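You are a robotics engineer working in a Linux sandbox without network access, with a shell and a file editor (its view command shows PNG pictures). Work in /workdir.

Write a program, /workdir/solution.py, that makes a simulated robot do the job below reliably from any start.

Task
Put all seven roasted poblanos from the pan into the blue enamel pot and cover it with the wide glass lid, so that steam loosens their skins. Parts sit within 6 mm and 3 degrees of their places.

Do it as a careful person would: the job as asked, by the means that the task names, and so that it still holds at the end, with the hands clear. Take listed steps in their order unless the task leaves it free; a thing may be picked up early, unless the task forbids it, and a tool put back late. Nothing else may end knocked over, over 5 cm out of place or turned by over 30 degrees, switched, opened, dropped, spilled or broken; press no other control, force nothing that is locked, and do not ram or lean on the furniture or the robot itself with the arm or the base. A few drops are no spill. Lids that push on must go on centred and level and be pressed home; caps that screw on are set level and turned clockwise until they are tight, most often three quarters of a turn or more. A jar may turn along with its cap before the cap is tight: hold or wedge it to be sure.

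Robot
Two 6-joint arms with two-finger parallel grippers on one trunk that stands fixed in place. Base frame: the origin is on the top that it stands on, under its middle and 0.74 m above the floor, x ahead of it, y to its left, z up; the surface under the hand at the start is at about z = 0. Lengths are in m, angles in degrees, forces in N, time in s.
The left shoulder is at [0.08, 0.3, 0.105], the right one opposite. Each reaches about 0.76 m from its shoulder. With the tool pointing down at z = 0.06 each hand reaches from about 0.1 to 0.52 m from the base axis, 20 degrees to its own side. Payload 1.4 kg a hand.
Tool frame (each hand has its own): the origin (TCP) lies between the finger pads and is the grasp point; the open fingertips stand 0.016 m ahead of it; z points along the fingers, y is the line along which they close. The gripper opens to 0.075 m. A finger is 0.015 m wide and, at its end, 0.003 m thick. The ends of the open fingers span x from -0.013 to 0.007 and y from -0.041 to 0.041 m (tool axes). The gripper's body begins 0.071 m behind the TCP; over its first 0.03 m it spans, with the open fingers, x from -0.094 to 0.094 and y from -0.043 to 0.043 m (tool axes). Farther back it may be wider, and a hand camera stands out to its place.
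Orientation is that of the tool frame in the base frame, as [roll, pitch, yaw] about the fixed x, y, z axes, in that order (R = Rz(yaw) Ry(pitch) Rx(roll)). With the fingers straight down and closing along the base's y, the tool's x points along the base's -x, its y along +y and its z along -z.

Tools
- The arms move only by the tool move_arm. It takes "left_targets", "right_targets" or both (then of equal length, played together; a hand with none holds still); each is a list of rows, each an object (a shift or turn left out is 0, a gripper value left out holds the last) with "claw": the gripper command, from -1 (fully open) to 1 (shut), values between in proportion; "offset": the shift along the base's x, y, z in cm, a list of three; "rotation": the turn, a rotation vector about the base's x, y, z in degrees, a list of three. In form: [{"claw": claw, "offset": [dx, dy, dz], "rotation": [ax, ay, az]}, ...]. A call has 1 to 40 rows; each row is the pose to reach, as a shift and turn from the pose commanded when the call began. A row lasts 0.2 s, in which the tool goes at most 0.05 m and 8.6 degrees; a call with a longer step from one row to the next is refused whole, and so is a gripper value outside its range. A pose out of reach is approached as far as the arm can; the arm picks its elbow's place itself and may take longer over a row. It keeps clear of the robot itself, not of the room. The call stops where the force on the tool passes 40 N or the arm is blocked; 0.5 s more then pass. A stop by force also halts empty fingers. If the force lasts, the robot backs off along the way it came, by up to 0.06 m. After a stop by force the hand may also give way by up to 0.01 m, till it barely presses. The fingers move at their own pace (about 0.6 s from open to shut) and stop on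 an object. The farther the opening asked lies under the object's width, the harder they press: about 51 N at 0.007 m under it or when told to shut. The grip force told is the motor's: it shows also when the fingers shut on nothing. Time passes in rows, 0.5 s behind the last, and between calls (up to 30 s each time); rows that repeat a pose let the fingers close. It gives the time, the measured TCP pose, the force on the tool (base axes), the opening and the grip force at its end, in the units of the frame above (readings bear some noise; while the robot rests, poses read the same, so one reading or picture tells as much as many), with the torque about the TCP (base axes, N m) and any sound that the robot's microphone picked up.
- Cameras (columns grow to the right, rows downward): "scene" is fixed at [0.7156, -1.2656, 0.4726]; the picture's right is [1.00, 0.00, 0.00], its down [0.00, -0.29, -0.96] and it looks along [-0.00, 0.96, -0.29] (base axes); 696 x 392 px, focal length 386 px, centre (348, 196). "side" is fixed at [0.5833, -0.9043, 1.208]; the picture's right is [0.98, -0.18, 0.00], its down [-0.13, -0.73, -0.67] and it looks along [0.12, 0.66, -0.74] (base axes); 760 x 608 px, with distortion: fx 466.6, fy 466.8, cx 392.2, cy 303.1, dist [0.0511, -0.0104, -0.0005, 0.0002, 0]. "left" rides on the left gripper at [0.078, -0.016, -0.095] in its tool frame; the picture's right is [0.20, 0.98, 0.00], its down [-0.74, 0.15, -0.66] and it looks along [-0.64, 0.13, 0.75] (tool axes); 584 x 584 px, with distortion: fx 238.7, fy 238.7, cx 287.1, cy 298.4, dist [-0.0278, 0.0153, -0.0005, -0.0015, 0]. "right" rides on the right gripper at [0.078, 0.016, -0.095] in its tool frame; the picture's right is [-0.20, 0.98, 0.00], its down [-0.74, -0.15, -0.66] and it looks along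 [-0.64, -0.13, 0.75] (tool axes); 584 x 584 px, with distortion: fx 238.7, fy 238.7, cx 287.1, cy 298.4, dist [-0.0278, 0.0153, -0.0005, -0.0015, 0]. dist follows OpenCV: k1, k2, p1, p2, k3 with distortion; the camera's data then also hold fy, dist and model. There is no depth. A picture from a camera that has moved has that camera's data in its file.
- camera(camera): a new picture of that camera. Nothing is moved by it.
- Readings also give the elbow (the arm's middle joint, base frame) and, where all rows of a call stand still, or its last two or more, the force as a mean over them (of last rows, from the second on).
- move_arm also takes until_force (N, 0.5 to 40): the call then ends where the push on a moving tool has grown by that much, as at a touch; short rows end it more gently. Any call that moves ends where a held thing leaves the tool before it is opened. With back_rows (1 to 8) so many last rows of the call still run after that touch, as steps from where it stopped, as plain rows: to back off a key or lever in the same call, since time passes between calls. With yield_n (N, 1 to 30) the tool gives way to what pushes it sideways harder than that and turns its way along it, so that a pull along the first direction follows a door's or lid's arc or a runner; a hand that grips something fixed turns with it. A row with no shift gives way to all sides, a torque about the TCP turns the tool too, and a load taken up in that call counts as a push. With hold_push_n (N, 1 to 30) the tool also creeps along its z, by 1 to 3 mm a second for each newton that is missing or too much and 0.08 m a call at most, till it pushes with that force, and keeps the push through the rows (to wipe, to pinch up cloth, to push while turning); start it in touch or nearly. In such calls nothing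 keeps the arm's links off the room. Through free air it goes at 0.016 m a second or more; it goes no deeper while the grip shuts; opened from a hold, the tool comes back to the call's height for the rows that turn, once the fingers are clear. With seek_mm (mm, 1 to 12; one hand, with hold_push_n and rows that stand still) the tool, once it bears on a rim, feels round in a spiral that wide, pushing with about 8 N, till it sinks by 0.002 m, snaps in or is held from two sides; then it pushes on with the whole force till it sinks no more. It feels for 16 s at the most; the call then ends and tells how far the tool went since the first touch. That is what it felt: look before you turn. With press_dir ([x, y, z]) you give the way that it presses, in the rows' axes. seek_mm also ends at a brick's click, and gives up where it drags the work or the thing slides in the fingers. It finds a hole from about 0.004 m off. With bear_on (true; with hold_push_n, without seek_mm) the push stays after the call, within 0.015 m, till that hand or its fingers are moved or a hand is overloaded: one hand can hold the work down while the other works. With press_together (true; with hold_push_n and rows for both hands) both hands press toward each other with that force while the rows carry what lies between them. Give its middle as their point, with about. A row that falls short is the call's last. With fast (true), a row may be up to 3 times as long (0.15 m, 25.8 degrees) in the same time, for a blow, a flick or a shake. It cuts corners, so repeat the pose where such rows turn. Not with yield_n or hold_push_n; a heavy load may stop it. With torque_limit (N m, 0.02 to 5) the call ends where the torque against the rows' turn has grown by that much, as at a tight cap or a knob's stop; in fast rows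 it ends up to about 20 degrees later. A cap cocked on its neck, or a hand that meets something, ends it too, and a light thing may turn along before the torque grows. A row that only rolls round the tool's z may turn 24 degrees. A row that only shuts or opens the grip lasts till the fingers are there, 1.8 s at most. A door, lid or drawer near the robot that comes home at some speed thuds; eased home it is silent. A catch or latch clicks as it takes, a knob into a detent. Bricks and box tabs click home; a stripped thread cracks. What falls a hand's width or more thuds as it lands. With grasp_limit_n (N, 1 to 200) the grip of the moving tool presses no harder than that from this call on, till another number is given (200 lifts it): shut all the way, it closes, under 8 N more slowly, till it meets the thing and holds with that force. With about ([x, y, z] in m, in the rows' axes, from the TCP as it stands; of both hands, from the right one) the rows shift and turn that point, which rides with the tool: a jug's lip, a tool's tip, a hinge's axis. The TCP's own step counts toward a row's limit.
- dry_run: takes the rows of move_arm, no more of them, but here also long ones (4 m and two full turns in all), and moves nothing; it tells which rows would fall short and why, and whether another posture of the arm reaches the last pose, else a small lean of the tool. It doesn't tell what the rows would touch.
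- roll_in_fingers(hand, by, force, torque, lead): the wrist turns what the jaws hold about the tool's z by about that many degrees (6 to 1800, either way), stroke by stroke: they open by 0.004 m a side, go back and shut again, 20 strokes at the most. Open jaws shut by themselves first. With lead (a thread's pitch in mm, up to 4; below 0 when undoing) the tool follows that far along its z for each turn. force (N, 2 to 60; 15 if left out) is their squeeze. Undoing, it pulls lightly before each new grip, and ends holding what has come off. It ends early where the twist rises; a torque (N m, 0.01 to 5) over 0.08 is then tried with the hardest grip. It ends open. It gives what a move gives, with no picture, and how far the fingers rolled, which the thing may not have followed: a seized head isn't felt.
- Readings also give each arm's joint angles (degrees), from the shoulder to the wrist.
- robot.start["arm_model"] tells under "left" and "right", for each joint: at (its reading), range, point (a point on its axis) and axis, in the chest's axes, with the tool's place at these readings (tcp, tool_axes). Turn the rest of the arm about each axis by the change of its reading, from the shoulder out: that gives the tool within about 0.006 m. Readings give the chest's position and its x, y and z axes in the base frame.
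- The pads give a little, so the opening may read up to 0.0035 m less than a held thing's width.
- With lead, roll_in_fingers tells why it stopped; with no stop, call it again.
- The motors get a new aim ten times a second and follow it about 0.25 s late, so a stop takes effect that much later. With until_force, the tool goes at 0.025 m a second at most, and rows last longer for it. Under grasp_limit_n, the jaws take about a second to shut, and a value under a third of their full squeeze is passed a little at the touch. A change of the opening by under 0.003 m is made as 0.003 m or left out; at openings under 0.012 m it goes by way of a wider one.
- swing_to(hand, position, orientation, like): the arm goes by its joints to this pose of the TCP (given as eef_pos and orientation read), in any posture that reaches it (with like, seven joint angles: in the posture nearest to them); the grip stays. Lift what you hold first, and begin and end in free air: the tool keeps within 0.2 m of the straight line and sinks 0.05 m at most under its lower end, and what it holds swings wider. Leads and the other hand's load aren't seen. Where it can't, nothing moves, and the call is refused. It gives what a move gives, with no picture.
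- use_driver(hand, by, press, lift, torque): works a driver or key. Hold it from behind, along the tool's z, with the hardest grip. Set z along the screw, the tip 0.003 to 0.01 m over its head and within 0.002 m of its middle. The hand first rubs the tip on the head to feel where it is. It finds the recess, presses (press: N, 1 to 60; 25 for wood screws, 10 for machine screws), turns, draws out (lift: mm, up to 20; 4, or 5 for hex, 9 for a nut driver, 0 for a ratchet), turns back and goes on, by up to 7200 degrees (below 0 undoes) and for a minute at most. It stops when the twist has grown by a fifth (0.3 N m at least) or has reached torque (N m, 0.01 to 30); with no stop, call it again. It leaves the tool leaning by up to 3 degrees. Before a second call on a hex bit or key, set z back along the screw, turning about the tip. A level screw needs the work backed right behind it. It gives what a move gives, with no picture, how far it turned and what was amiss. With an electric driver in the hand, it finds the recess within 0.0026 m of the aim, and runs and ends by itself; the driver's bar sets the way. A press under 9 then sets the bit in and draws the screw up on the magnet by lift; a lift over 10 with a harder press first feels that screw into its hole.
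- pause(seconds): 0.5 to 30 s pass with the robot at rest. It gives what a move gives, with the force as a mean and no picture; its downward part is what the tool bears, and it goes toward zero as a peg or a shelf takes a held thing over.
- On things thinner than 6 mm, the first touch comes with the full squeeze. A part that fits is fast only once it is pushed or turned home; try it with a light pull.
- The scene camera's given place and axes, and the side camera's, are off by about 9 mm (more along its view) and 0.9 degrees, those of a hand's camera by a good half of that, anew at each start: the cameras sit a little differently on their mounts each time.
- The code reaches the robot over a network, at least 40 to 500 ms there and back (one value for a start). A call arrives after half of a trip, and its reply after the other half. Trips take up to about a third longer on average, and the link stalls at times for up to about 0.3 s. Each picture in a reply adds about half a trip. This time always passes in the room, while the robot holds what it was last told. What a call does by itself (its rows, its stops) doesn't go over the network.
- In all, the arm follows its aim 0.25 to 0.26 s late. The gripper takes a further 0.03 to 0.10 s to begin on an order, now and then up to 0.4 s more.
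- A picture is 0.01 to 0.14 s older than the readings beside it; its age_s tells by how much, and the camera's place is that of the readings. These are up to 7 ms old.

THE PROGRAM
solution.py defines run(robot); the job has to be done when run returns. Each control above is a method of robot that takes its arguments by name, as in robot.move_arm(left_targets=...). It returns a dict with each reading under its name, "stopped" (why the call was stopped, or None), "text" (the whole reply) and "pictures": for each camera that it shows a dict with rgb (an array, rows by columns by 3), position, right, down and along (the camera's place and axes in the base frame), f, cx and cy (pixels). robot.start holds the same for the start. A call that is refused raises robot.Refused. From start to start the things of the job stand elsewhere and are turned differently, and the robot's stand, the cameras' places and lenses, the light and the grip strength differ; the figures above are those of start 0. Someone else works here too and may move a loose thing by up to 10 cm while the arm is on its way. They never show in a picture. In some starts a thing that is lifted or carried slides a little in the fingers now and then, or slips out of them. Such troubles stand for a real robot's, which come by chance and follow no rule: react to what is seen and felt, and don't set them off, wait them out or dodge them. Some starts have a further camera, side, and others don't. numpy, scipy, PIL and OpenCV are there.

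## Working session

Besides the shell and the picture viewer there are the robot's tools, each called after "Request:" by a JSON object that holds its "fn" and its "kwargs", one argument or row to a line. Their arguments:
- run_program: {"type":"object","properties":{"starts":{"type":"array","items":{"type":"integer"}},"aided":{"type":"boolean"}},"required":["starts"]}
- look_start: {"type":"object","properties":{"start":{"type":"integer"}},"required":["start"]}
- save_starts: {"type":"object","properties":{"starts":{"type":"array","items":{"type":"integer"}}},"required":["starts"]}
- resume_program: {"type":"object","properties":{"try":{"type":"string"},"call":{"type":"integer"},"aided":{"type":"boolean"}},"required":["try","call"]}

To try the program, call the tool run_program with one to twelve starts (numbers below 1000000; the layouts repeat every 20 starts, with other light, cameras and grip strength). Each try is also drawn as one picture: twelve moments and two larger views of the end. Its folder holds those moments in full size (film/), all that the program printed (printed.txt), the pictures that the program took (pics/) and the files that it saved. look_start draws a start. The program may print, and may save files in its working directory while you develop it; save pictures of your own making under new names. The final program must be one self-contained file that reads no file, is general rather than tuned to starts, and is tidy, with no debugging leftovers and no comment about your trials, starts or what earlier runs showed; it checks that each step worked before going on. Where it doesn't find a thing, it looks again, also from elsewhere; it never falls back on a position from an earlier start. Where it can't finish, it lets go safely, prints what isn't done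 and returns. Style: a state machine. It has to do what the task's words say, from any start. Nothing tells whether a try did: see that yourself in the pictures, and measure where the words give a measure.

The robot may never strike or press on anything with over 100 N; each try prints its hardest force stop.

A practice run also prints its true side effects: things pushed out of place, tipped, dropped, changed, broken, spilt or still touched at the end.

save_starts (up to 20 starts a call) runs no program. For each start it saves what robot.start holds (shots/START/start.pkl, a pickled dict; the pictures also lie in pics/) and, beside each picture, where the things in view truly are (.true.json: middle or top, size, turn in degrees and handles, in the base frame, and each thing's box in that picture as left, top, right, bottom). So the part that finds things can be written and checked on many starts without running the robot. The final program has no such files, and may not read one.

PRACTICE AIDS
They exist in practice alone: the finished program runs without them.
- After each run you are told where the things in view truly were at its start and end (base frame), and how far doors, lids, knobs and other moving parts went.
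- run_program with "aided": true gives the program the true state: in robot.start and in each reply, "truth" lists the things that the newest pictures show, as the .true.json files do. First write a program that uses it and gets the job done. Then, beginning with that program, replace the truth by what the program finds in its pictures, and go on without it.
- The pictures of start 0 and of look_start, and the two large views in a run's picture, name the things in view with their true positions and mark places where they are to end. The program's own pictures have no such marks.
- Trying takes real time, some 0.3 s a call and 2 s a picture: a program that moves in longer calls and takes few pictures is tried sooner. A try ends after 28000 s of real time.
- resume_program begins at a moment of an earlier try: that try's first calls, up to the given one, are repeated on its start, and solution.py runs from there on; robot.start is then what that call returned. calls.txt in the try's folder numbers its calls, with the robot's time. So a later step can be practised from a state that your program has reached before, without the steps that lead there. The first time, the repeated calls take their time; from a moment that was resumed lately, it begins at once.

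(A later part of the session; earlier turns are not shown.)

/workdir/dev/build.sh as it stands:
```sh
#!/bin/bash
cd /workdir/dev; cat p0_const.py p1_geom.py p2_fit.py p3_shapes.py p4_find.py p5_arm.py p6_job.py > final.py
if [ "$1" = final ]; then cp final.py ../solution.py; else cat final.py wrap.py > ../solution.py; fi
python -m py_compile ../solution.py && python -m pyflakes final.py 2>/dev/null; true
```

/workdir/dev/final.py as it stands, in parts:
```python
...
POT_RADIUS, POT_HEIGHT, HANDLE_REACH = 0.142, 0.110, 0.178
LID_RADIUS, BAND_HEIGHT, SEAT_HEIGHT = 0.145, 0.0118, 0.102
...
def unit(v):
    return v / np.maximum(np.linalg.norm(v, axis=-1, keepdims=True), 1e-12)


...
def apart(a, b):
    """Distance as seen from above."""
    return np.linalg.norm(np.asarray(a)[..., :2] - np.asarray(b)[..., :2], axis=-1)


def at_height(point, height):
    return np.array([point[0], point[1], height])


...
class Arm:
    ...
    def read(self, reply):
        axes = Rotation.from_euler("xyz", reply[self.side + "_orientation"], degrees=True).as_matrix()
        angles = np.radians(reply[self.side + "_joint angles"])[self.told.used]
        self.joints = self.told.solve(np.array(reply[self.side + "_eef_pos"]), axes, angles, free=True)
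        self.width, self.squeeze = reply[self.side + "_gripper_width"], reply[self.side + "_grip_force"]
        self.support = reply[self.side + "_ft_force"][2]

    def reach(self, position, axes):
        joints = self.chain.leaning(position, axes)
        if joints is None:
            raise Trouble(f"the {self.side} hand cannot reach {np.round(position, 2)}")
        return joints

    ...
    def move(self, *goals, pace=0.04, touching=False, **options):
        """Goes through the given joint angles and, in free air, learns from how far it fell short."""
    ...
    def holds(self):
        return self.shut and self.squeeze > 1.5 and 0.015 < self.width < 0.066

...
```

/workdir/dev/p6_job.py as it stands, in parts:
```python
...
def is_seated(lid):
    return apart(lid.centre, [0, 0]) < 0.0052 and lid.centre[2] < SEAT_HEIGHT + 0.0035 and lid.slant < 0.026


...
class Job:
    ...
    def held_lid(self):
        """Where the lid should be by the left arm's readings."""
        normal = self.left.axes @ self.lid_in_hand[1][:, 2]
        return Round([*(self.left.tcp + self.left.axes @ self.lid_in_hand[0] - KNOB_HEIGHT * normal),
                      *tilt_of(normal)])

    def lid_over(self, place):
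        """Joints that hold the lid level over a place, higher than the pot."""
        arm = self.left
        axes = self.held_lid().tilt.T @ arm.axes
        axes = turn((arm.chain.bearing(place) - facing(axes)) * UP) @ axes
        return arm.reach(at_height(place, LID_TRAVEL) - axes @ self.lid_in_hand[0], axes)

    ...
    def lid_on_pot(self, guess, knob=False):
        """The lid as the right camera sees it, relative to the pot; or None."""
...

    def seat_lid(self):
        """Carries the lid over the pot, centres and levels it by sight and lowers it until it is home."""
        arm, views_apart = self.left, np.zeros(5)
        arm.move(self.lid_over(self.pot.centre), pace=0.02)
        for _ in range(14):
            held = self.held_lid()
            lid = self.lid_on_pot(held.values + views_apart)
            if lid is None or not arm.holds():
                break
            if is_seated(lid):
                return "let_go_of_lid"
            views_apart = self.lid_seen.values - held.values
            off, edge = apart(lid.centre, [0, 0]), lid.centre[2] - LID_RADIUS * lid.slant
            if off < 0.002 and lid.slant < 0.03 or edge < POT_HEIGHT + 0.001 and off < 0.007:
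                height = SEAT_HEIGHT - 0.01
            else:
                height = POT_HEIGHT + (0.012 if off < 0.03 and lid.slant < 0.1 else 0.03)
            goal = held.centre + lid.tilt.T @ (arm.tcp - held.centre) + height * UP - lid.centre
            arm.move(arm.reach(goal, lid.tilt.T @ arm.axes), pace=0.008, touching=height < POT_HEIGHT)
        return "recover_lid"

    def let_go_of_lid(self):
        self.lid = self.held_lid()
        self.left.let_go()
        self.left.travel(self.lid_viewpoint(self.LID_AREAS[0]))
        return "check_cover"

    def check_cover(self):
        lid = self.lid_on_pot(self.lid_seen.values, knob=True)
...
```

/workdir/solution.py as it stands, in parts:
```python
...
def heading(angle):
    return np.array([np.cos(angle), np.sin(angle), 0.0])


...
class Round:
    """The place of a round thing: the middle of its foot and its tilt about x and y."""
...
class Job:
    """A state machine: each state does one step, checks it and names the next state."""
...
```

```bash
cd /workdir/dev; cat p1_geom.py p2_fit.py
```

```text
# ---------------------------------------------------------------- geometry

def turn(rotvec):
    return Rotation.from_rotvec(rotvec).as_matrix()


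def turn_between(start, end):
    return Rotation.from_matrix(end @ start.T).as_rotvec()


def unit(v):
    return v / np.maximum(np.linalg.norm(v, axis=-1, keepdims=True), 1e-12)


def heading(angle):
    return np.array([np.cos(angle), np.sin(angle), 0.0])


def wrapped(angle, period=2 * np.pi):
    return (angle + period / 2) % period - period / 2


def apart(a, b):
    """Distance as seen from above."""
    return np.linalg.norm(np.asarray(a)[..., :2] - np.asarray(b)[..., :2], axis=-1)


def at_height(point, height):
    return np.array([point[0], point[1], height])


def circle(centre, radius, height, count=12):
    return at_height(centre, height) + radius * np.array([heading(2 * np.pi * i / count) for i in range(count)])


def fingers_down(yaw):
    """Tool axes with the fingers straight down and the camera facing `yaw`."""
    return turn(yaw * UP) @ np.diag([-1.0, 1.0, -1.0])


def leant(axes, lean, toward):
    """Tool axes tipped so that the fingers point more to the side `toward`."""
    return turn(lean * np.cross(heading(toward), UP)) @ axes


def facing(axes):
    return np.arctan2(axes[1, 1], axes[0, 1]) - np.pi / 2


class View:
    """A picture and the camera that took it."""

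    def __init__(self, rgb, eye, axes, matrix, dist, hidden=None):
        self.rgb, self.eye, self.axes, self.matrix, self.dist = rgb, eye, axes, matrix, dist
        self.hidden = np.zeros(rgb.shape[:2], np.uint8) if hidden is None else hidden

    @classmethod
    def of(cls, picture):
        axes = np.array([picture["right"], picture["down"], picture["along"]], float).T
        matrix = np.array([[picture["f"], 0, picture["cx"]],
                           [0, picture.get("fy", picture["f"]), picture["cy"]], [0, 0, 1.0]])
        return cls(np.asarray(picture["rgb"]), np.array(picture["position"], float),
                   Rotation.from_matrix(axes).as_matrix(), matrix,
                   np.array(picture.get("dist", np.zeros(5)), float))

    def placed(self, eye, axes):
        return View(self.rgb, eye, axes, self.matrix, self.dist, self.hidden)

    def without(self, mask):
        return View(self.rgb, self.eye, self.axes, self.matrix, self.dist, self.hidden | mask)

    def project(self, points):
        """Pixels of points; those behind or far beside the camera land far outside."""
        local = (np.asarray(points) - self.eye) @ self.axes
        depth = np.maximum(local[..., 2], 1e-6)
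        x, y = local[..., 0] / depth, local[..., 1] / depth
        r2 = x * x + y * y
        lost = r2 > 4.0
        r2 = np.minimum(r2, 4.0)
        k1, k2, p1, p2, k3 = self.dist
        radial = 1 + r2 * (k1 + r2 * (k2 + r2 * k3))
        pixels = np.stack([x * radial + 2 * p1 * x * y + p2 * (r2 + 2 * x * x),
                           y * radial + p1 * (r2 + 2 * y * y) + 2 * p2 * x * y], -1)
        pixels = pixels * np.diag(self.matrix)[:2] + self.matrix[:2, 2]
        pixels[lost] = -5000.0
        return pixels

    def rays(self, pixels):
        flat = cv2.undistortPoints(np.asarray(pixels, float).reshape(-1, 1, 2), self.matrix, self.dist)
        flat = flat.reshape(-1, 2)
        return unit(np.c_[flat, np.ones(len(flat))] @ self.axes.T)

    def inside(self, pixels, border=0):
        rows, cols = self.rgb.shape[:2]
        return ((pixels[..., 0] >= border) & (pixels[..., 0] <= cols - 1 - border)
                & (pixels[..., 1] >= border) & (pixels[..., 1] <= rows - 1 - border))


def sample(image, pixels, outside=None):
    """Values of an image at a two-dimensional grid of pixels."""
    grid = np.ascontiguousarray(pixels, np.float32)
    if outside is None:
        return cv2.remap(image, grid, None, cv2.INTER_LINEAR, borderMode=cv2.BORDER_REPLICATE)
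    return cv2.remap(image, grid, None, cv2.INTER_LINEAR, borderMode=cv2.BORDER_CONSTANT,
                     borderValue=outside)


class Chain:
    """Kinematics of one arm's six joints.

    `skew` (about the three wrist axes) and `rise` say how the tool truly lies against its readings.
    """

    MARGIN = np.radians(3.5)
    STRAIGHT_ELBOW = np.radians(34)

    def __init__(self, start, side):
        model = start["arm_model"][side]
        self.used = [i for i, (low, high) in enumerate(model["range"]) if high > low]
        chest = np.array(start["chest position"], float)
        self.home = np.radians(model["at"])[self.used]
        self.points = np.array(model["point"])[self.used] + chest
        self.axes = unit(np.array(model["axis"])[self.used])
        self.tcp = np.array(model["tcp"]) + chest
        self.tool = Rotation.from_matrix(np.array(model["tool_axes"]).T).as_matrix()
        limits = np.radians(model["range"])[self.used].T
        self.low, self.high = limits[0] + self.MARGIN, limits[1] - self.MARGIN
        self.low[2] = self.STRAIGHT_ELBOW
        self.skew, self.rise = np.zeros(3), 0.0

    def links(self, joints):
        turned, shift = np.eye(3), np.zeros(3)
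        points, axes = [], []
        for point, axis, step in zip(self.points, self.axes, turn(self.axes * (joints - self.home)[:, None])):
            points.append(turned @ point + shift)
            axes.append(turned @ axis)
            shift = shift + turned @ (point - step @ point)
            turned = turned @ step
        return (turned @ self.tcp + shift + self.rise * UP, turn(self.skew @ axes[3:]) @ turned @ self.tool,
                np.array(points), np.array(axes))

    def pose(self, joints):
        return self.links(joints)[:2]

    def bearing(self, point):
        return np.arctan2(point[1] - self.points[0, 1], point[0] - self.points[0, 0])

    def solve(self, position, axes, seed=None, free=False):
        """Joints for a pose, or None if it is out of reach. `free` ignores the joints' limits."""
        if seed is None:
            seed = self.seed(position, axes)
        joints = np.array(seed, float)
        for _ in range(40):
            at, tool, points, joint_axes = self.links(joints)
            error = np.r_[position - at, 0.2 * turn_between(tool, axes)]
            if np.linalg.norm(error) < 2e-5:
                break
            jacobian = np.vstack([np.cross(joint_axes, at - points).T, 0.2 * joint_axes.T])
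            step = np.linalg.solve(jacobian.T @ jacobian + 2e-5 * np.eye(6), jacobian.T @ error)
            joints += step * min(1.0, 0.4 / np.abs(step).max())
            if joints[2] < 0.3:
                break
        if free:
            return joints
        joints[5] = wrapped(joints[5])
        within = np.all(joints >= self.low) and np.all(joints <= self.high)
        return joints if within and np.linalg.norm(error) < 1e-3 else None

    def seed(self, position, axes):
        bearing, up = self.bearing(position), np.sign(self.axes[0, 2])
        return np.array([up * bearing, 0.4, 1.3, 1.2, np.pi / 2, -up * wrapped(facing(axes) - bearing)])

    def leaning(self, position, axes):
        """Joints that reach a position with the least outward lean from the given axes, or None."""
        for lean in np.radians(np.arange(0, 56, 2.5)):
            joints = self.solve(position, leant(axes, lean, self.bearing(position)))
            if joints is not None:
                return joints
        return None


# ---------------------------------------------------------------- fitting outlines to edges

def brightness(colour):
    return colour.mean(-1)


def blueness(colour):
    red, green, blue = np.moveaxis(colour, -1, 0)
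    return (blue - np.maximum(red, green)) / (blue + 12.0)


def greenness(colour):
    return (colour[..., 1] - colour[..., 0]) / (colour[..., 1] + 12.0)


def ramp(value, low, high):
    return np.clip((value - low) / (high - low), 0.0, 1.0)


def dark_inside(inner, outer):
    return ramp(np.log((brightness(outer) + 8) / (brightness(inner) + 8)), 0.05, 0.45)


def blue_inside(inner, outer):
    return ramp(blueness(inner) - blueness(outer), 0.05, 0.3)


def blue_outside(inner, outer):
    return blue_inside(outer, inner)


def any_contrast(inner, outer):
    return ramp(np.linalg.norm(inner - outer, axis=-1) / (brightness(inner + outer) + 30), 0.02, 0.14)


def steel_inside(inner, outer):
    tinted = ramp(greenness(outer) - greenness(inner), 0.01, 0.08)
    return any_contrast(inner, outer) * ramp(blueness(inner), 0.3, 0.15) * (0.6 + 0.4 * tinted)


def steel_outside(inner, outer):
    return steel_inside(outer, inner)


def find_edges(view, pixels, normals, raters, reach):
    """Edges across an outline: for each its outline point, its distance in pixels and a rating."""
    steps = np.arange(-reach - 3, reach + 3.01, 0.5)
    image = view.rgb.astype(np.float32)
    along = normals @ np.array([[0.0, 1.0], [-1.0, 0.0]])
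    grid = pixels[:, None] + steps[:, None] * normals[:, None]
    profile = np.mean([sample(image, grid + k * along[:, None]) for k in (-1.5, -0.5, 0.5, 1.5)], axis=0)
    slope = np.linalg.norm(ndimage.gaussian_filter1d(profile, 1.5, axis=1, order=1), axis=2)
    left, middle, right = slope[:, 4:-6], slope[:, 5:-5], slope[:, 6:-4]
    point, step = np.nonzero((middle > left) & (middle >= right) & (middle > 0.8))
    left, middle, right = left[point, step], middle[point, step], right[point, step]
    step = step + 5
    distance = steps[step] + 0.25 * (left - right) / (left - 2 * middle + right)
    inner = profile[point, step - 3] + profile[point, step - 4]
    outer = profile[point, step + 3] + profile[point, step + 4]
    rating = np.zeros(len(point))
    for rater in set(raters):
        mine = raters[point] == rater
        rating[mine] = rater(inner[mine] / 2, outer[mine] / 2)
    good = (rating > 0.1) & view.inside(pixels[point] + distance[:, None] * normals[point], 2)
    return point[good], distance[good], rating[good]


def best_shift(slopes, prior, edges, width):
    """The change of parameters that lays most outline points on edges, by sampling and reweighting."""
    point, distance, rating = edges
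    count, size = slopes.shape
    rows = slopes[point]
    first = np.flatnonzero(np.r_[True, np.diff(point) > 0])

    def merit(shifts):
        fit = rating * np.exp(-0.5 * ((shifts @ rows.T - distance) / width) ** 2)
        return np.maximum.reduceat(fit, first, axis=1).sum(1) - 0.004 * count * ((shifts - prior) ** 2).sum(1)

    def polish(shift):
        for spread in (2.0, 1.5, 1.0, 1.0, 1.0):
            weight = 0.5 * rating * np.exp(-0.5 * ((rows @ shift - distance) / (spread * width)) ** 2)
            shift = np.linalg.solve((rows.T * weight) @ rows + np.eye(size), rows.T @ (weight * distance) + prior)
        return shift

    picks = np.random.default_rng(0).choice(len(point), (3000, size), p=rating ** 2 / (rating ** 2).sum())
    picked = rows[picks]
    guesses = np.linalg.solve(picked.transpose(0, 2, 1) @ picked + np.eye(size),
                              picked.transpose(0, 2, 1) @ distance[picks][..., None] + prior[:, None])[..., 0]
    leaders = guesses[np.argsort(-merit(guesses))[:12]]
    shifts = np.array([polish(shift) for shift in [np.zeros(size), *leaders]])
    return shifts[np.argmax(merit(shifts))]


def fit_outline(views, outline, guess, spread, reach):
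    """Fits the parameters of an outline to the edges in one or more pictures taken alike.

    `outline(parameters)` gives pixels, outward normals and an edge rater for each point.
    Returns the parameters, the share of the visible outline that lies on edges, and the share
    of the outline that is visible.
    """
    guess, spread = np.array(guess, float), np.array(spread, float)
    values = guess.copy()
    for stage_reach, width in ((reach, 1.5), (7, 0.9), (3, 0.7), (2, None)):
        pixels, normals, raters = outline(values)
        seen = views[0].inside(pixels, 3) & (sample(views[0].hidden, pixels[None], 1)[0] == 0)
        if seen.sum() < 15:
            return values, 0.0, 0.0
        found = [find_edges(view, pixels[seen], normals[seen], raters[seen], stage_reach) for view in views]
        point, distance, rating = (np.concatenate(part) for part in zip(*found))
        if len(point) < 15:
            return values, 0.0, seen.mean()
        if width is None:
            support = np.zeros(seen.sum())
            np.maximum.at(support, point, np.minimum(2 * rating, 1.0) * (np.abs(distance) < 1.2))
            return values, support.mean(), seen.mean()
        slopes = np.array([((outline(values + 1e-3 * step)[0] - pixels) * normals).sum(1)[seen] / 1e-3
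                           for step in np.diag(spread)]).T
        order = np.argsort(point, kind="stable")
        values = values + spread * best_shift(np.clip(slopes, -300, 300), (guess - values) / spread,
                                              (point[order], distance[order], rating[order]), width)


def projected(view, points, tangents, outward):
    """Pixels and outward picture normals of points on a curve."""
    pixels = view.project(points)
    along = unit(view.project(points + 1e-4 * tangents) - pixels)
    normals = along @ np.array([[0.0, 1.0], [-1.0, 0.0]])
    side = np.sign(((view.project(points + 1e-4 * outward) - pixels) * normals).sum(1))
    return pixels, normals * side[:, None]
```

```bash
cd /workdir/dev; cat p3_shapes.py p4_find.py; cat wrap.py; cat seat.py; cat summ.py
```

```text
# ---------------------------------------------------------------- outlines of fingers, pot and lid

FULL_CIRCLE = np.linspace(0, 2 * np.pi, 72, endpoint=False)
FINGER_EDGES = [
    ((-0.0080, 0.0373, 0.011), (-0.0499, 0.0398, -0.035), (0, -1, 0), 16),
    ((0.0066, 0.0407, 0.012), (0.0066, 0.0446, -0.010), (0, 1, 0), 8),
    ((0.0066, 0.0465, -0.016), (0.0066, 0.0589, -0.046), (0, 1, 0), 12),
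    ((0.0056, 0.0390, 0.016), (0.0056, 0.0402, 0.016), (0, 0, 1), 3),
]


def joined(parts):
    return tuple(np.concatenate(column) for column in zip(*parts))


def line_edge(view, start, end, outward, count, rater):
    points = np.linspace(start, end, count)
    return (*projected(view, points, unit(np.subtract(end, start)), np.asarray(outward)), np.full(count, rater))


def ring_edge(view, centre, tilt, ring, side, rater, angles=FULL_CIRCLE):
    """The outer (side 1) or inner (side -1) contour of a ring given as radius, height and bead radius."""
    radius, height, bead = ring
    radial = np.c_[np.cos(angles), np.sin(angles), 0 * angles] @ tilt.T
    tangents = np.cross(tilt[:, 2], radial)
    core = centre + radius * radial + height * tilt[:, 2]
    outward = side * unit(np.cross(core - view.eye, tangents))
    return (*projected(view, core + bead * outward, tangents, outward), np.full(len(angles), rater))


def facing_arc(view, centre, tilt, radius):
    """Direction and half the angle of the side of a cylinder that faces the camera."""
    x, y, _ = (view.eye - centre) @ tilt
    return np.arctan2(y, x), np.arccos(min(radius / np.hypot(x, y), 0.999))


def finger_outline(view):
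    mirrors = (np.array([1, 1, 1]), np.array([1, -1, 1]))
    return joined(line_edge(view, start * mirror, end * mirror, outward * mirror, count, dark_inside)
                  for mirror in mirrors for start, end, outward, count in FINGER_EDGES)


class Round:
    """The place of a round thing: the middle of its foot and its tilt about x and y."""

    def __init__(self, values, support=0.0):
        self.values, self.support = np.array(values, float), support
        self.centre = self.values[:3]
        self.tilt = turn([self.values[3], self.values[4], 0.0])
        self.slant = np.hypot(*self.values[3:])

    def at(self, height):
        return self.centre + height * self.tilt[:, 2]


def pot_outline(view, pot, wall=True, rim=True):
    centre, tilt = pot.centre, pot.tilt
    middle, half = facing_arc(view, centre, tilt, POT_RADIUS)
    parts = []
    if rim:
        parts.append(ring_edge(view, centre, tilt, (POT_RADIUS - 0.0006, POT_HEIGHT, 0), 1, blue_inside))
    if rim and wall:
        parts.append(ring_edge(view, centre, tilt, (POT_RADIUS + 0.002, POT_HEIGHT - 0.002, 0), 1, blue_outside,
                               middle + half * np.linspace(-0.9, 0.9, 24)))
    if wall:
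        parts.append(ring_edge(view, centre, tilt, (POT_RADIUS - 0.018, 0.018, 0.018), 1, blue_inside,
                               middle + half * np.linspace(-0.9, 0.9, 40)))
        for outward in (tilt @ heading(middle - half), tilt @ heading(middle + half)):
            parts.append(line_edge(view, pot.at(0.02) + POT_RADIUS * outward, pot.at(0.08) + POT_RADIUS * outward,
                                   outward, 8, blue_inside))
    return joined(parts)


def lid_outline(view, lid, knob=True):
    centre, tilt = lid.centre, lid.tilt
    middle, half = facing_arc(view, centre, tilt, KNOB_RADIUS)
    parts = [ring_edge(view, centre, tilt, (LID_RADIUS, BAND_HEIGHT, 0), 1, steel_inside, middle + FULL_CIRCLE[9:-8]),
             ring_edge(view, centre, tilt, (0.1303, BAND_HEIGHT, 0), 1, steel_outside, middle + FULL_CIRCLE)]
    if knob:
        parts.append(ring_edge(view, centre, tilt, (KNOB_RADIUS - 0.003, 0.057, 0.003), 1, dark_inside,
                               middle + np.pi + (np.pi - half) * np.linspace(-1, 1, 20)))
        parts.append(ring_edge(view, centre, tilt, (KNOB_RADIUS - 0.0015, 0.047, 0.0015), 1, dark_inside,
                               middle + half * np.array([-1, -0.85, -0.7, -0.55, 0.55, 0.7, 0.85, 1])))
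    return joined(parts)


# ---------------------------------------------------------------- finding things in a picture

CELL = 0.002


def disc(diameter):
    size = 2 * int(diameter / CELL / 2) + 1
    return cv2.getStructuringElement(cv2.MORPH_ELLIPSE, (size, size))


def square_grid(centre, reach, height, cell=CELL):
    steps = np.arange(-reach, reach + cell / 2, cell)
    x, y = np.meshgrid(centre[0] + steps, centre[1] + steps, indexing="ij")
    return np.dstack([x, y, np.full_like(x, height)])


def cover(mask, pixels, margin):
    """Marks the convex hull of some pixels in a mask."""
    hull = cv2.convexHull(np.clip(pixels, -3000, 3000).astype(np.int32))
    cv2.fillConvexPoly(mask, hull, 1)
    cv2.polylines(mask, [hull], True, 1, 2 * margin)


def hand_mask(view, width, laden):
    """What the gripper, and a poblano if it is `laden`, hide from its own camera (given in tool axes)."""
    mask = np.zeros(view.rgb.shape[:2], np.uint8)
    finger = np.array([[-0.006, 0, 0.017], [0.007, 0, 0.017], [0.007, 0.004, 0.017], [0.007, 0.008, -0.012],
                       [0.007, 0.024, -0.05], [-0.052, 0, -0.036], [-0.07, 0, -0.06], [-0.07, 0.024, -0.06]])
    for side in (1, -1):
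        cover(mask, view.project((finger + [0, width / 2, 0]) * [1, side, 1]), 3)
    if laden:
        cover(mask, view.project(np.r_[circle([0, 0], 1, 0) * [0.062, 0.03, 0], circle([0, 0], 1, 0.018) * [0.05, 0.02, 1]]), 6)
    mask[400:] = 1
    return mask


def pot_mask(view, pot):
    mask = np.zeros(view.rgb.shape[:2], np.uint8)
    rim = (POT_RADIUS + 0.004) * np.c_[np.cos(FULL_CIRCLE), np.sin(FULL_CIRCLE), 0 * FULL_CIRCLE] @ pot.tilt.T
    pixels = view.project(np.r_[pot.at(0.01) + rim, pot.at(POT_HEIGHT) + rim])
    pixels = pixels[pixels[:, 0] > -4000]
    if len(pixels) > 2:
        cover(mask, pixels, 1)
    return mask


def locate_pot(view):
    """The place on the table where an upright pot would cover the blue of the picture best, or None."""
    rows, cols = np.mgrid[3:400:7, 3:view.rgb.shape[1]:7].reshape(2, -1)
    rays = view.rays(np.c_[cols, rows])
    useful = (view.hidden[rows, cols] == 0) & (rays[:, 2] < -0.15)
    colour = cv2.blur(view.rgb, (5, 5))[rows, cols][useful].astype(np.float32)
    vote = ramp(blueness(colour), 0.15, 0.35) - 0.35
    slope = (rays[useful, :2] / -rays[useful, 2:]).astype(np.float32)
    top, span = view.eye[:2] + slope * (view.eye[2] - POT_HEIGHT), slope * POT_HEIGHT
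    best = np.array([0.35, 0.0])
    for reach, cell in ((0.48, 0.04), (0.04, 0.008)):
        places = square_grid(best, reach, 0, cell)[..., :2].reshape(-1, 2)
        offset = (places[:, None] - top).astype(np.float32)
        share = np.clip((offset * span).sum(2) / ((span ** 2).sum(1) + 1e-9), 0, 1)
        score = (((offset - share[..., None] * span) ** 2).sum(2) < POT_RADIUS ** 2) @ vote
        best = places[np.argmax(score)]
    return np.r_[best, 0.0] if score.max() > 25 else None


def fit_pot(view, guess):
    wall = apart(view.eye, guess) > POT_RADIUS + 0.025
    values, support, seen = fit_outline([view], lambda values: pot_outline(view, Round(values), wall),
                                        [*guess, 0, 0], [0.02, 0.02, 0.015, 0.05, 0.05], 35)
    pot = Round(values, support)
    return pot if support > 0.6 and seen > 0.4 and pot.slant < 0.17 and abs(values[2]) < 0.045 else None


def find_pot(view, guess=None):
    pot = None if guess is None else fit_pot(view, guess)
    if pot is None:
        guess = locate_pot(view)
        pot = None if guess is None else fit_pot(view, guess)
    return pot


def refit_pot_wall(view, pot):
    """The pot again, by its foot and wall alone, where the lid hides its rim."""
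    def moved(shift):
        return Round(np.r_[pot.centre + pot.tilt[:, :2] @ shift, pot.values[3:]])

    shift, support, seen = fit_outline([view], lambda shift: pot_outline(view, moved(shift), rim=False),
                                       [0, 0], [0.015, 0.015], 25)
    return moved(shift) if support > 0.65 and seen > 0.4 else None


def handle_direction(view, pot):
    """The direction of the pot's handles, or None if neither shows."""
    bars = np.array([[pot.at(0.095) + pot.tilt @ (0.172 * heading(angle) + along * heading(angle + np.pi / 2))
                      for along in np.linspace(-0.025, 0.025, 9)] for angle in FULL_CIRCLE])
    pixels = view.project(bars)
    blue = cv2.dilate((blueness(view.rgb.astype(np.float32)) > 0.3).astype(np.float32), np.ones((5, 5)))
    votes = (sample(blue, pixels, 0) * (sample(cv2.dilate(pot_mask(view, pot), np.ones((7, 7))), pixels, 1) == 0))
    total = votes.sum(1) @ np.exp(2j * FULL_CIRCLE)
    return np.angle(total) / 2 if abs(total) > 8 else None


def fit_lid(view, guess, knob=True):
    values, support, seen = fit_outline([view], lambda values: lid_outline(view, Round(values), knob),
                                        guess, [0.02, 0.02, 0.02, 0.06, 0.06], 35)
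    lid = Round(values, support)
    return lid if support > 0.55 and seen > 0.4 and np.linalg.norm(lid.centre - view.eye) < 0.62 else None


def lid_guesses(view, pixel, pot_centre):
    """How a lid whose knob shows at this pixel may lie: on the table, on the pot or leaning on it."""
    ray = view.rays(pixel)[0]
    for height, slant, nearest, farthest in ((0.0, 0.0, 0.25, 1.0), (POT_HEIGHT, 0.0, 0.0, 0.16),
                                             (0.055, 0.42, 0.15, 0.32), (0.08, 0.62, 0.13, 0.28)):
        knob = view.eye + ray * (height + KNOB_HEIGHT * np.cos(slant) - view.eye[2]) / ray[2]
        outward = unit(at_height(knob - pot_centre, 0))
        tilt = slant * np.cross(UP, outward)
        if nearest <= apart(knob, pot_centre) <= farthest:
            yield [*(knob - KNOB_HEIGHT * turn(tilt)[:, 2]), *tilt[:2]]


def find_lid(view, centre, pot_centre):
    """The lid near a place: dark spots are tried as its knob."""
    grid = square_grid(centre, 0.3, 0.08, 2 * CELL)
    pixels = view.project(grid)
    light = np.log(brightness(sample(view.rgb, pixels).astype(np.float32)) + 8)
    spot = cv2.GaussianBlur(light, None, 8) - cv2.GaussianBlur(light, None, 3)
    spot[(sample(view.hidden, pixels, 1) > 0) | (np.linalg.norm(grid - view.eye, axis=2) > 0.6)] = 0
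    peaks = np.argwhere((spot == ndimage.maximum_filter(spot, 9)) & (spot > 0.06))
    best = None
    for row, col in sorted(peaks, key=lambda peak: -spot[tuple(peak)])[:12]:
        for guess in lid_guesses(view, pixels[row, col], pot_centre):
            lid = fit_lid(view, guess)
            if lid and (best is None or lid.support > best.support):
                best = lid
        if best and best.support > 0.85:
            break
    return best


class Poblano:
    """Where a poblano lies, where its stem points and how well it matches."""

    OUTLINE = np.array([[-0.055, 0.004], [-0.04, 0.011], [-0.02, 0.018], [0.0, 0.0225],
                        [0.02, 0.0255], [0.032, 0.022], [0.038, 0.012]])

    def __init__(self, centre, angle, match=0.0):
        self.centre, self.angle, self.match = np.array(centre, float), angle, match

    def distance(self, points):
        """How far points lie outside its body, seen from above."""
        offset = np.asarray(points)[..., :2] - self.centre[:2]
        along = offset @ heading(self.angle)[:2]
        across = np.abs(offset @ heading(self.angle + np.pi / 2)[:2])
        side = across - np.interp(along, *self.OUTLINE.T)
        end = np.maximum(self.OUTLINE[0, 0] - along, along - self.OUTLINE[-1, 0])
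        return np.minimum(np.maximum(side, end), 0) + np.hypot(np.maximum(side, 0), np.maximum(end, 0))


def charred_map(view, grid, bluest):
    """From above: 1 where it is dark or wrinkled like charred skin, -1 where not, 0 where unknown."""
    shade = np.log(brightness(view.rgb.astype(np.float32)) + 10)
    wrinkles = ramp(cv2.blur(np.abs(ndimage.gaussian_laplace(shade, 1.2)), (5, 5)), 0.008, 0.03)
    wrinkles = cv2.erode(cv2.dilate(wrinkles, np.ones((3, 3))), cv2.getStructuringElement(cv2.MORPH_ELLIPSE, (11, 11)))
    layers = []
    for level in (-0.007, 0.007):
        pixels = view.project(grid + level * UP)
        unknown = sample(view.hidden, pixels, 1) > 0
        colour = sample(cv2.blur(view.rgb, (3, 3)), pixels).astype(np.float32)
        light = colour.max(-1) + 4
        ground = cv2.medianBlur(light, 5)
        ground[unknown] = 0 if unknown.all() else 0.6 * np.median(light[~unknown])
        ground = cv2.morphologyEx(ground, cv2.MORPH_CLOSE, disc(0.09)) + 1
        charred = (ramp(light / ground, 0.65, 0.3)
                   + sample(wrinkles, pixels) * ramp(cv2.erode(light, disc(0.009)) / ground, 0.9, 0.6))
        charred = np.minimum(charred, 1) * ramp(blueness(colour), bluest + 0.15, bluest)
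        layers.append(np.where(unknown, 0, 2 * charred - 1).astype(np.float32))
    return np.minimum(*layers)


def template(distance, open_ground=1.0):
    """Weights for a charred body with bare ground round it."""
    body = ramp(distance, 0.001, -0.003)
    halo = ramp(distance, 0.001, 0.004) * (distance < 0.011) * open_ground
    return 0.65 * body / body.sum() - 0.35 * halo / max(halo.sum(), 1.0)


def match_poblanos(charred, grid):
    """The best matches of a poblano's shape in the map, none overlapping another."""
    patch = square_grid([0, 0], 0.068, 0)
    best, best_angle = np.full(charred.shape, -1.0), np.zeros(charred.shape)
    for angle in np.radians(np.arange(0, 360, 5)):
        score = cv2.filter2D(charred, -1, template(Poblano([0, 0, 0], angle).distance(patch)),
                             borderType=cv2.BORDER_CONSTANT)
        best_angle[score > best] = angle
        best = np.maximum(best, score)
    found, taken, neighbours = [], np.zeros(charred.shape, bool), np.zeros(charred.shape, bool)
    while best.max() > 0.4:
        at = np.unravel_index(np.argmax(best), best.shape)
        poblano = Poblano(grid[at], best_angle[at], best[at])
        distance = poblano.distance(grid)
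        best[distance < 0.016] = -1
        if taken[distance < 0].mean() < 0.15:
            taken |= distance < 0
            neighbours |= (distance < 0.002) & (poblano.match > 0.55)
            found.append(poblano)
    for poblano in found:
        if poblano.match > 0.55:
            poblano.match = max(poblano.match, (template(poblano.distance(grid), ~neighbours) * charred).sum())
    return found


def find_poblanos(view, centre, reach, pot_centre):
    """The poblanos near a place, outside the pot."""
    grid = square_grid(centre, reach, POBLANO_MIDDLE)
    charred = charred_map(view.without(pot_mask(view, Round([*pot_centre, 0, 0]))), grid, 0.45)
    charred[apart(grid, pot_centre) < POT_RADIUS] = -1
    charred = cv2.morphologyEx(charred, cv2.MORPH_CLOSE, disc(0.005))
    return match_poblanos(cv2.morphologyEx(charred, cv2.MORPH_OPEN, disc(0.009)), grid)


def pot_contents(view, pot):
    """A map of the pot's floor about its middle: 1 where something lies, -1 where it is bare, 0 where unseen."""
    grid = square_grid([0, 0], POT_RADIUS, POBLANO_MIDDLE)
    charred = charred_map(view, pot.centre + grid @ pot.tilt.T, 0.25)
    eye = (view.eye - pot.centre) @ pot.tilt
    through_mouth = grid + (eye - grid) * (POT_HEIGHT - POBLANO_MIDDLE) / (eye[2] - POBLANO_MIDDLE)
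    charred[apart(through_mouth, [0, 0]) > POT_RADIUS - 0.01] = 0
    charred[apart(grid, [0, 0]) > POT_RADIUS - 0.004] = -1
    return cv2.morphologyEx(charred, cv2.MORPH_OPEN, disc(0.011))


def area_gained(before, after):
    """By how much the covered part of the pot's floor has grown, where both maps show it."""
    return ((after > 0) & (before < 0)).sum() * CELL ** 2 - ((after < 0) & (before > 0)).sum() * CELL ** 2


# ======== development logging ========
import pickle, traceback, time
np.set_printoptions(precision=4, suppress=True, linewidth=200)
_LOG = open('dev.log', 'w'); _N = [0]; _ST = ['']; _CALL = [0]; _TRUTH = [None]
def _l(*a): print(*a, file=_LOG, flush=True)
_look = Arm.look
def _look2(self):
    v = _look(self); _N[0] += 1
    d = dict(rgb=cv2.imencode('.png', v.rgb)[1], eye=v.eye, axes=v.axes, matrix=v.matrix, dist=v.dist, hidden=cv2.imencode('.png', v.hidden)[1], tcp=self.tcp, tool=self.axes, width=self.width, side=self.side, truth=_TRUTH[0], mount=self.mount, pot=None if _JOB.pot is None else _JOB.pot.centre)
    pickle.dump(d, open('v%03d_%s.pkl' % (_N[0], _ST[0]), 'wb')); _l('   look', _N[0], self.side)
    return v
Arm.look = _look2
_move = Arm.move
def _move2(self, *goals, **kw):
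    if not goals: return
    ok = True
    try: _move(self, *goals, **kw)
    except Trouble as e: ok = e
    g = self.chain.pose(goals[-1])
    _l('   move', self.side[0], 'ok' if ok is True else 'STOP', 'goal', g[0].round(3), 'err', ((self.tcp - g[0]) * 1000).round(1), 'lean %.0f roll %.0f' % (np.degrees(np.arccos(-g[1][2, 2])), np.degrees(goals[-1][5])), 'w', self.width, 'F', _F.get(self.side), 'call', _CALL[0])
    if ok is not True: raise ok
Arm.move = _move2
def _spy(name, show):
    f = globals()[name]
    def g(*a, **k):
        r = f(*a, **k); _l('     ', name, None if r is None else show(r)); return r
    globals()[name] = g
_rs = lambda r: (r.values.round(4), round(float(r.support), 2))
for _n in ('find_pot', 'fit_lid', 'refit_pot_wall'): _spy(_n, _rs)
_spy('area_gained', lambda a: round(a, 5))
_spy('handle_direction', lambda a: round(np.degrees(a)))
_spy('find_poblanos', lambda F: ' '.join('(%.3f %.3f %.0f m%.2f)' % (*p.centre[:2], np.degrees(p.angle), p.match) for p in F))
_lop = Job.lid_on_pot
def _lop2(self, *a, **k):
    r = _lop(self, *a, **k); _l('      REL', None if r is None else ((r.centre * 1000).round(1), np.degrees(r.values[3:]).round(1)), [(t['centre'], t['tilt']) for t in _TRUTH[0] or [] if 'lid' in t['name'] or 'pot' in t['name']]); return r
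Job.lid_on_pot = _lop2
_F = {}
_da = Job.draw_aside
def _da2(self, *a):
    _l('   DRAW'); return _da(self, *a)
Job.draw_aside = _da2
class _Robot:
    def __init__(s, r): s.r = r; s.start = r.start; s.Refused = r.Refused
    def __getattr__(s, n):
        def f(**k):
            _CALL[0] += 1; rep = getattr(s.r, n)(**k)
            if rep.get('truth') is not None and n == 'camera': _TRUTH[0] = rep['truth']
            for h in ('left', 'right'):
                if h + '_ft_force' in rep: _F[h] = rep[h + '_ft_force']
            if 'right_grip_force' in rep: _F['rg'] = rep['right_grip_force']
            if rep.get('stopped'): _l('   STOPPED', rep['stopped'], 'call', _CALL[0]); print('stop:', _ST[0], rep['stopped'][11:52])
            for line in rep.get('text', '').split('\n'):
                if 'sound' in line or 'heard' in line: _l('   SOUND', line)
            if 'clock' in rep: _F['t'] = rep['clock']
            return rep
        return f
def _state(name):
    f = getattr(Job, name)
    def g(self):
        _ST[0] = name; _l('STATE', name, 't', _F.get('t'), 'call', _CALL[0], 'skewR', np.degrees(self.right.chain.skew).round(1), round(self.right.chain.rise, 4), 'w', self.right.width, 'gf', _F.get('rg'), 'in', self.delivered)
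        try: return f(self)
        except Exception as e: _l('   EXC', repr(e)[:150]); raise
    setattr(Job, name, g)
for _n in ('raise_hands find_pot survey approach grasp lift carry release inspect_pot recover watch_pot find_lid take_lid lift_lid seat_lid let_go_of_lid recover_lid check_cover make_room').split():
    if hasattr(Job, _n): _state(_n)
def run(robot):
    global _JOB
    _JOB = Job(_Robot(robot))
    try: _JOB.run()
    except Exception: traceback.print_exc(file=_LOG); print(traceback.format_exc()[-600:])
    print({k: v for k, v in _JOB.visits.items() if k in ('survey', 'approach', 'recover', 'find_pot', 'find_lid', 'take_lid', 'recover_lid', 'seat_lid', 'make_room')}, 'in', _JOB.delivered, 'covered', _JOB.covered, 't', _F.get('t'))
    _LOG.flush()
import re,glob,sys,numpy as np
for run in sorted(sum([glob.glob('/workdir/runs/'+a+'*') for a in sys.argv[1:]],[])):
    try: B=open(run+'/dev.log').read().split('STATE ')
    except: continue
    for b in B:
        if b.startswith('seat_lid'):
            R=[(np.array(m[0].split(','),float),np.array(m[1].split(','),float)) for m in re.findall(r'REL \(array\(\[(.*?)\]\), array\(\[(.*?)\]\)',b)]
            low=[i for i,r in enumerate(R) if r[0][2]<113]
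            if low: print(run.split('/')[-1],len(R),'before',R[low[0]-1][0],'|',' ; '.join('%s t%.1f'%(R[i][0],np.hypot(*R[i][1])) for i in low[:4]))
import re,glob,sys
for run in sorted(glob.glob('/workdir/runs/'+sys.argv[1]+'*')):
    L=open(run+'/dev.log').read().split('\n'); out=[]; st=''; first=False
    for i,l in enumerate(L):
        if l.startswith('STATE'):
            w=l.split(); prev=st; st=w[1]; first=True
            rise=float(re.search(r'\] (\S+) w',l).group(1))
            if st=='lift' and prev=='grasp': out.append('G%.0f/%s(r%+.0f)'%(float(w[w.index('w')+1])*1e4,w[w.index('gf')+1],rise*1e3))
            elif prev=='grasp': out.append('regrasp(r%+.0f)'%(rise*1e3))
            if st in('survey',): out.append('s')
            if st in('recover','recover_lid','find_pot','watch_pot','find_lid','take_lid','seat_lid','check_cover','make_room'): out.append(st)
        elif l.strip().startswith('move') and st=='release' and first:
            first=False; g=re.search(r'goal \[(.*?)\]',l).group(1).split(); out.append('z%.0f'%(float(g[2])*1e3))
        elif 'DRAW' in l: out.append('DRAW')
        elif 'STOPPED' in l: out.append('<<'+l[22:60]+'>>')
        elif 'SOUND' in l: out.append('('+l.split(':')[-1].strip()+')')
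        elif 'EXC' in l and 'stopped in' not in l: out.append(l.strip())
        elif 'REL' in l: out.append('R' if 'None' not in l[:16] else 'Rnone')
        if st=='grasp' and 'move' in l:
            f=[float(x) for x in re.search(r'F \[(.*?)\]',l).group(1).split(',')]
            if f[2]>13: out.append('F%.0f!'%f[2])
    print(run.split('/')[-1],' '.join(out))
```

```bash
cd /workdir/dev; cp p6_job.py old_p6b.txt; python - <<'E'
s=open('p6_job.py').read()
old=s[s.index("    def seat_lid(self):"):s.index("    def let_go_of_lid(self):")]
new='''    def seat_lid(self):
        """Carries the lid over the pot, centres and levels it by sight and lowers it until it is home.

        A lid that stays caught on the rim is raised again and aimed a little away from its high side.
        """
        arm, views_apart, middle, pushes = self.left, np.zeros(5), np.zeros(3), 0
        arm.move(self.lid_over(self.pot.centre), pace=0.02)
        for _ in range(18):
            held = self.held_lid()
            lid = self.lid_on_pot(held.values + views_apart)
            if lid is None or not arm.holds():
                break
            if is_seated(lid):
                return "let_go_of_lid"
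            views_apart = self.lid_seen.values - held.values
            off, edge = apart(lid.centre, middle), lid.centre[2] - LID_RADIUS * lid.slant
            if pushes == 2:
                middle, height = 0.0012 * unit(at_height(lid.tilt[:, 2], 0)), POT_HEIGHT + 0.012
            elif off < 0.002 and lid.slant < 0.03 or edge < POT_HEIGHT + 0.001 and off < 0.007:
                height = SEAT_HEIGHT - 0.01
            else:
                height = POT_HEIGHT + (0.012 if off < 0.03 and lid.slant < 0.1 else 0.03)
            pushes = pushes + 1 if height < POT_HEIGHT else 0
            goal = held.centre + lid.tilt.T @ (arm.tcp - held.centre) + at_height(middle, height) - lid.centre
            arm.move(arm.reach(goal, lid.tilt.T @ arm.axes), pace=0.008, touching=pushes > 0)
        return "recover_lid"

'''
open('p6_job.py','w').write(s.replace(old,new))
E
cat exp8.py; cat exp6.py | head -40
```

```text
# ======== emulated lid slips ========
_rng = np.random.default_rng(int(time.time() * 1000) % 100000); _D = dict(n=0)
def _skip(self):
    self.delivered, self.covering = 7, True
    return 'watch_pot'
Job.approach = _skip
_seat = Job.seat_lid
def _seat2(self):
    arm = self.left
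    if _D['n'] < 1:
        _D['n'] += 1; _ST[0] = 'emul'
        f = FRACTIONS[int(round(abs(self.robot.start['right_eef_pos'][1]) * 1e4)) % len(FRACTIONS)]
        arm.move(arm.joints + f * (self.lid_over(self.pot.centre) - arm.joints), pace=.02)
        r = apart(self.held_lid().centre, self.pot.centre)
        arm.set_fingers(arm.width + .02); arm.shut = True; self.robot.pause(seconds=1.5); self.right.look()
        print('dropped at r %.3f' % r, [(t['name'][-3:], t['centre'], t['tilt']) for t in _TRUTH[0] or [] if 'lid' in t['name'] or 'pot' in t['name']])
        return 'recover_lid'
    return _seat(self)
Job.seat_lid = _seat2
FRACTIONS = [_rng.uniform(0.72, 1)]


# ======== emulated slips on the way ========
_carry = Job.carry; _D = dict(n=0, armed=True); _rng = np.random.default_rng(int(time.time() * 1000) % 100000)
def _carry2(self):
    arm = self.right
    if _D['armed'] and _D['n'] < 4:
        _D['armed'] = False; _D['n'] += 1; _ST[0] = 'emul'
        top = arm.ascent(POBLANO_TRAVEL); f = _rng.uniform(0.15, .8)
        arm.move(*top, top[-1] + f * (self.over_pot() - top[-1]), pace=.028)
        _l('STATE EMUL drop ] 0 w', arm.tcp.round(3), round(f, 2), 'r', apart(arm.tcp, self.pot.centre))
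        arm.set_fingers(arm.width + .02); arm.shut = True
        return 'recover'
    return _carry(self)
Job.carry = _carry2
_release = Job.release
def _release2(self):
    _D['armed'] = True
    return _release(self)
Job.release = _release2
Job.MOST_VISITS['recover'] = 26
```

```bash
cd /workdir/dev; cat > exp9.py <<'E'


# ======== emulated first lowering off centre ========
_rng = np.random.default_rng(int(time.time() * 1000) % 100000); _D = dict(on=True)
_B = _rng.uniform(0.003, 0.0055) * heading(_rng.uniform(0, 6.28))
def _skip(self):
    self.delivered, self.covering = 7, True
    return 'watch_pot'
Job.approach = _skip
_lop3 = Job.lid_on_pot
def _lop4(self, *a, **k):
    r = _lop3(self, *a, **k)
    if r is not None and r.centre[2] < 0.113: _D['on'] = False
    return r if r is None or not _D['on'] else Round(r.values + np.r_[_B, 0, 0])
Job.lid_on_pot = _lop4
E
./build.sh; cat exp9.py >> ../solution.py; python -m py_compile ../solution.py
```

```text
(no output)
```

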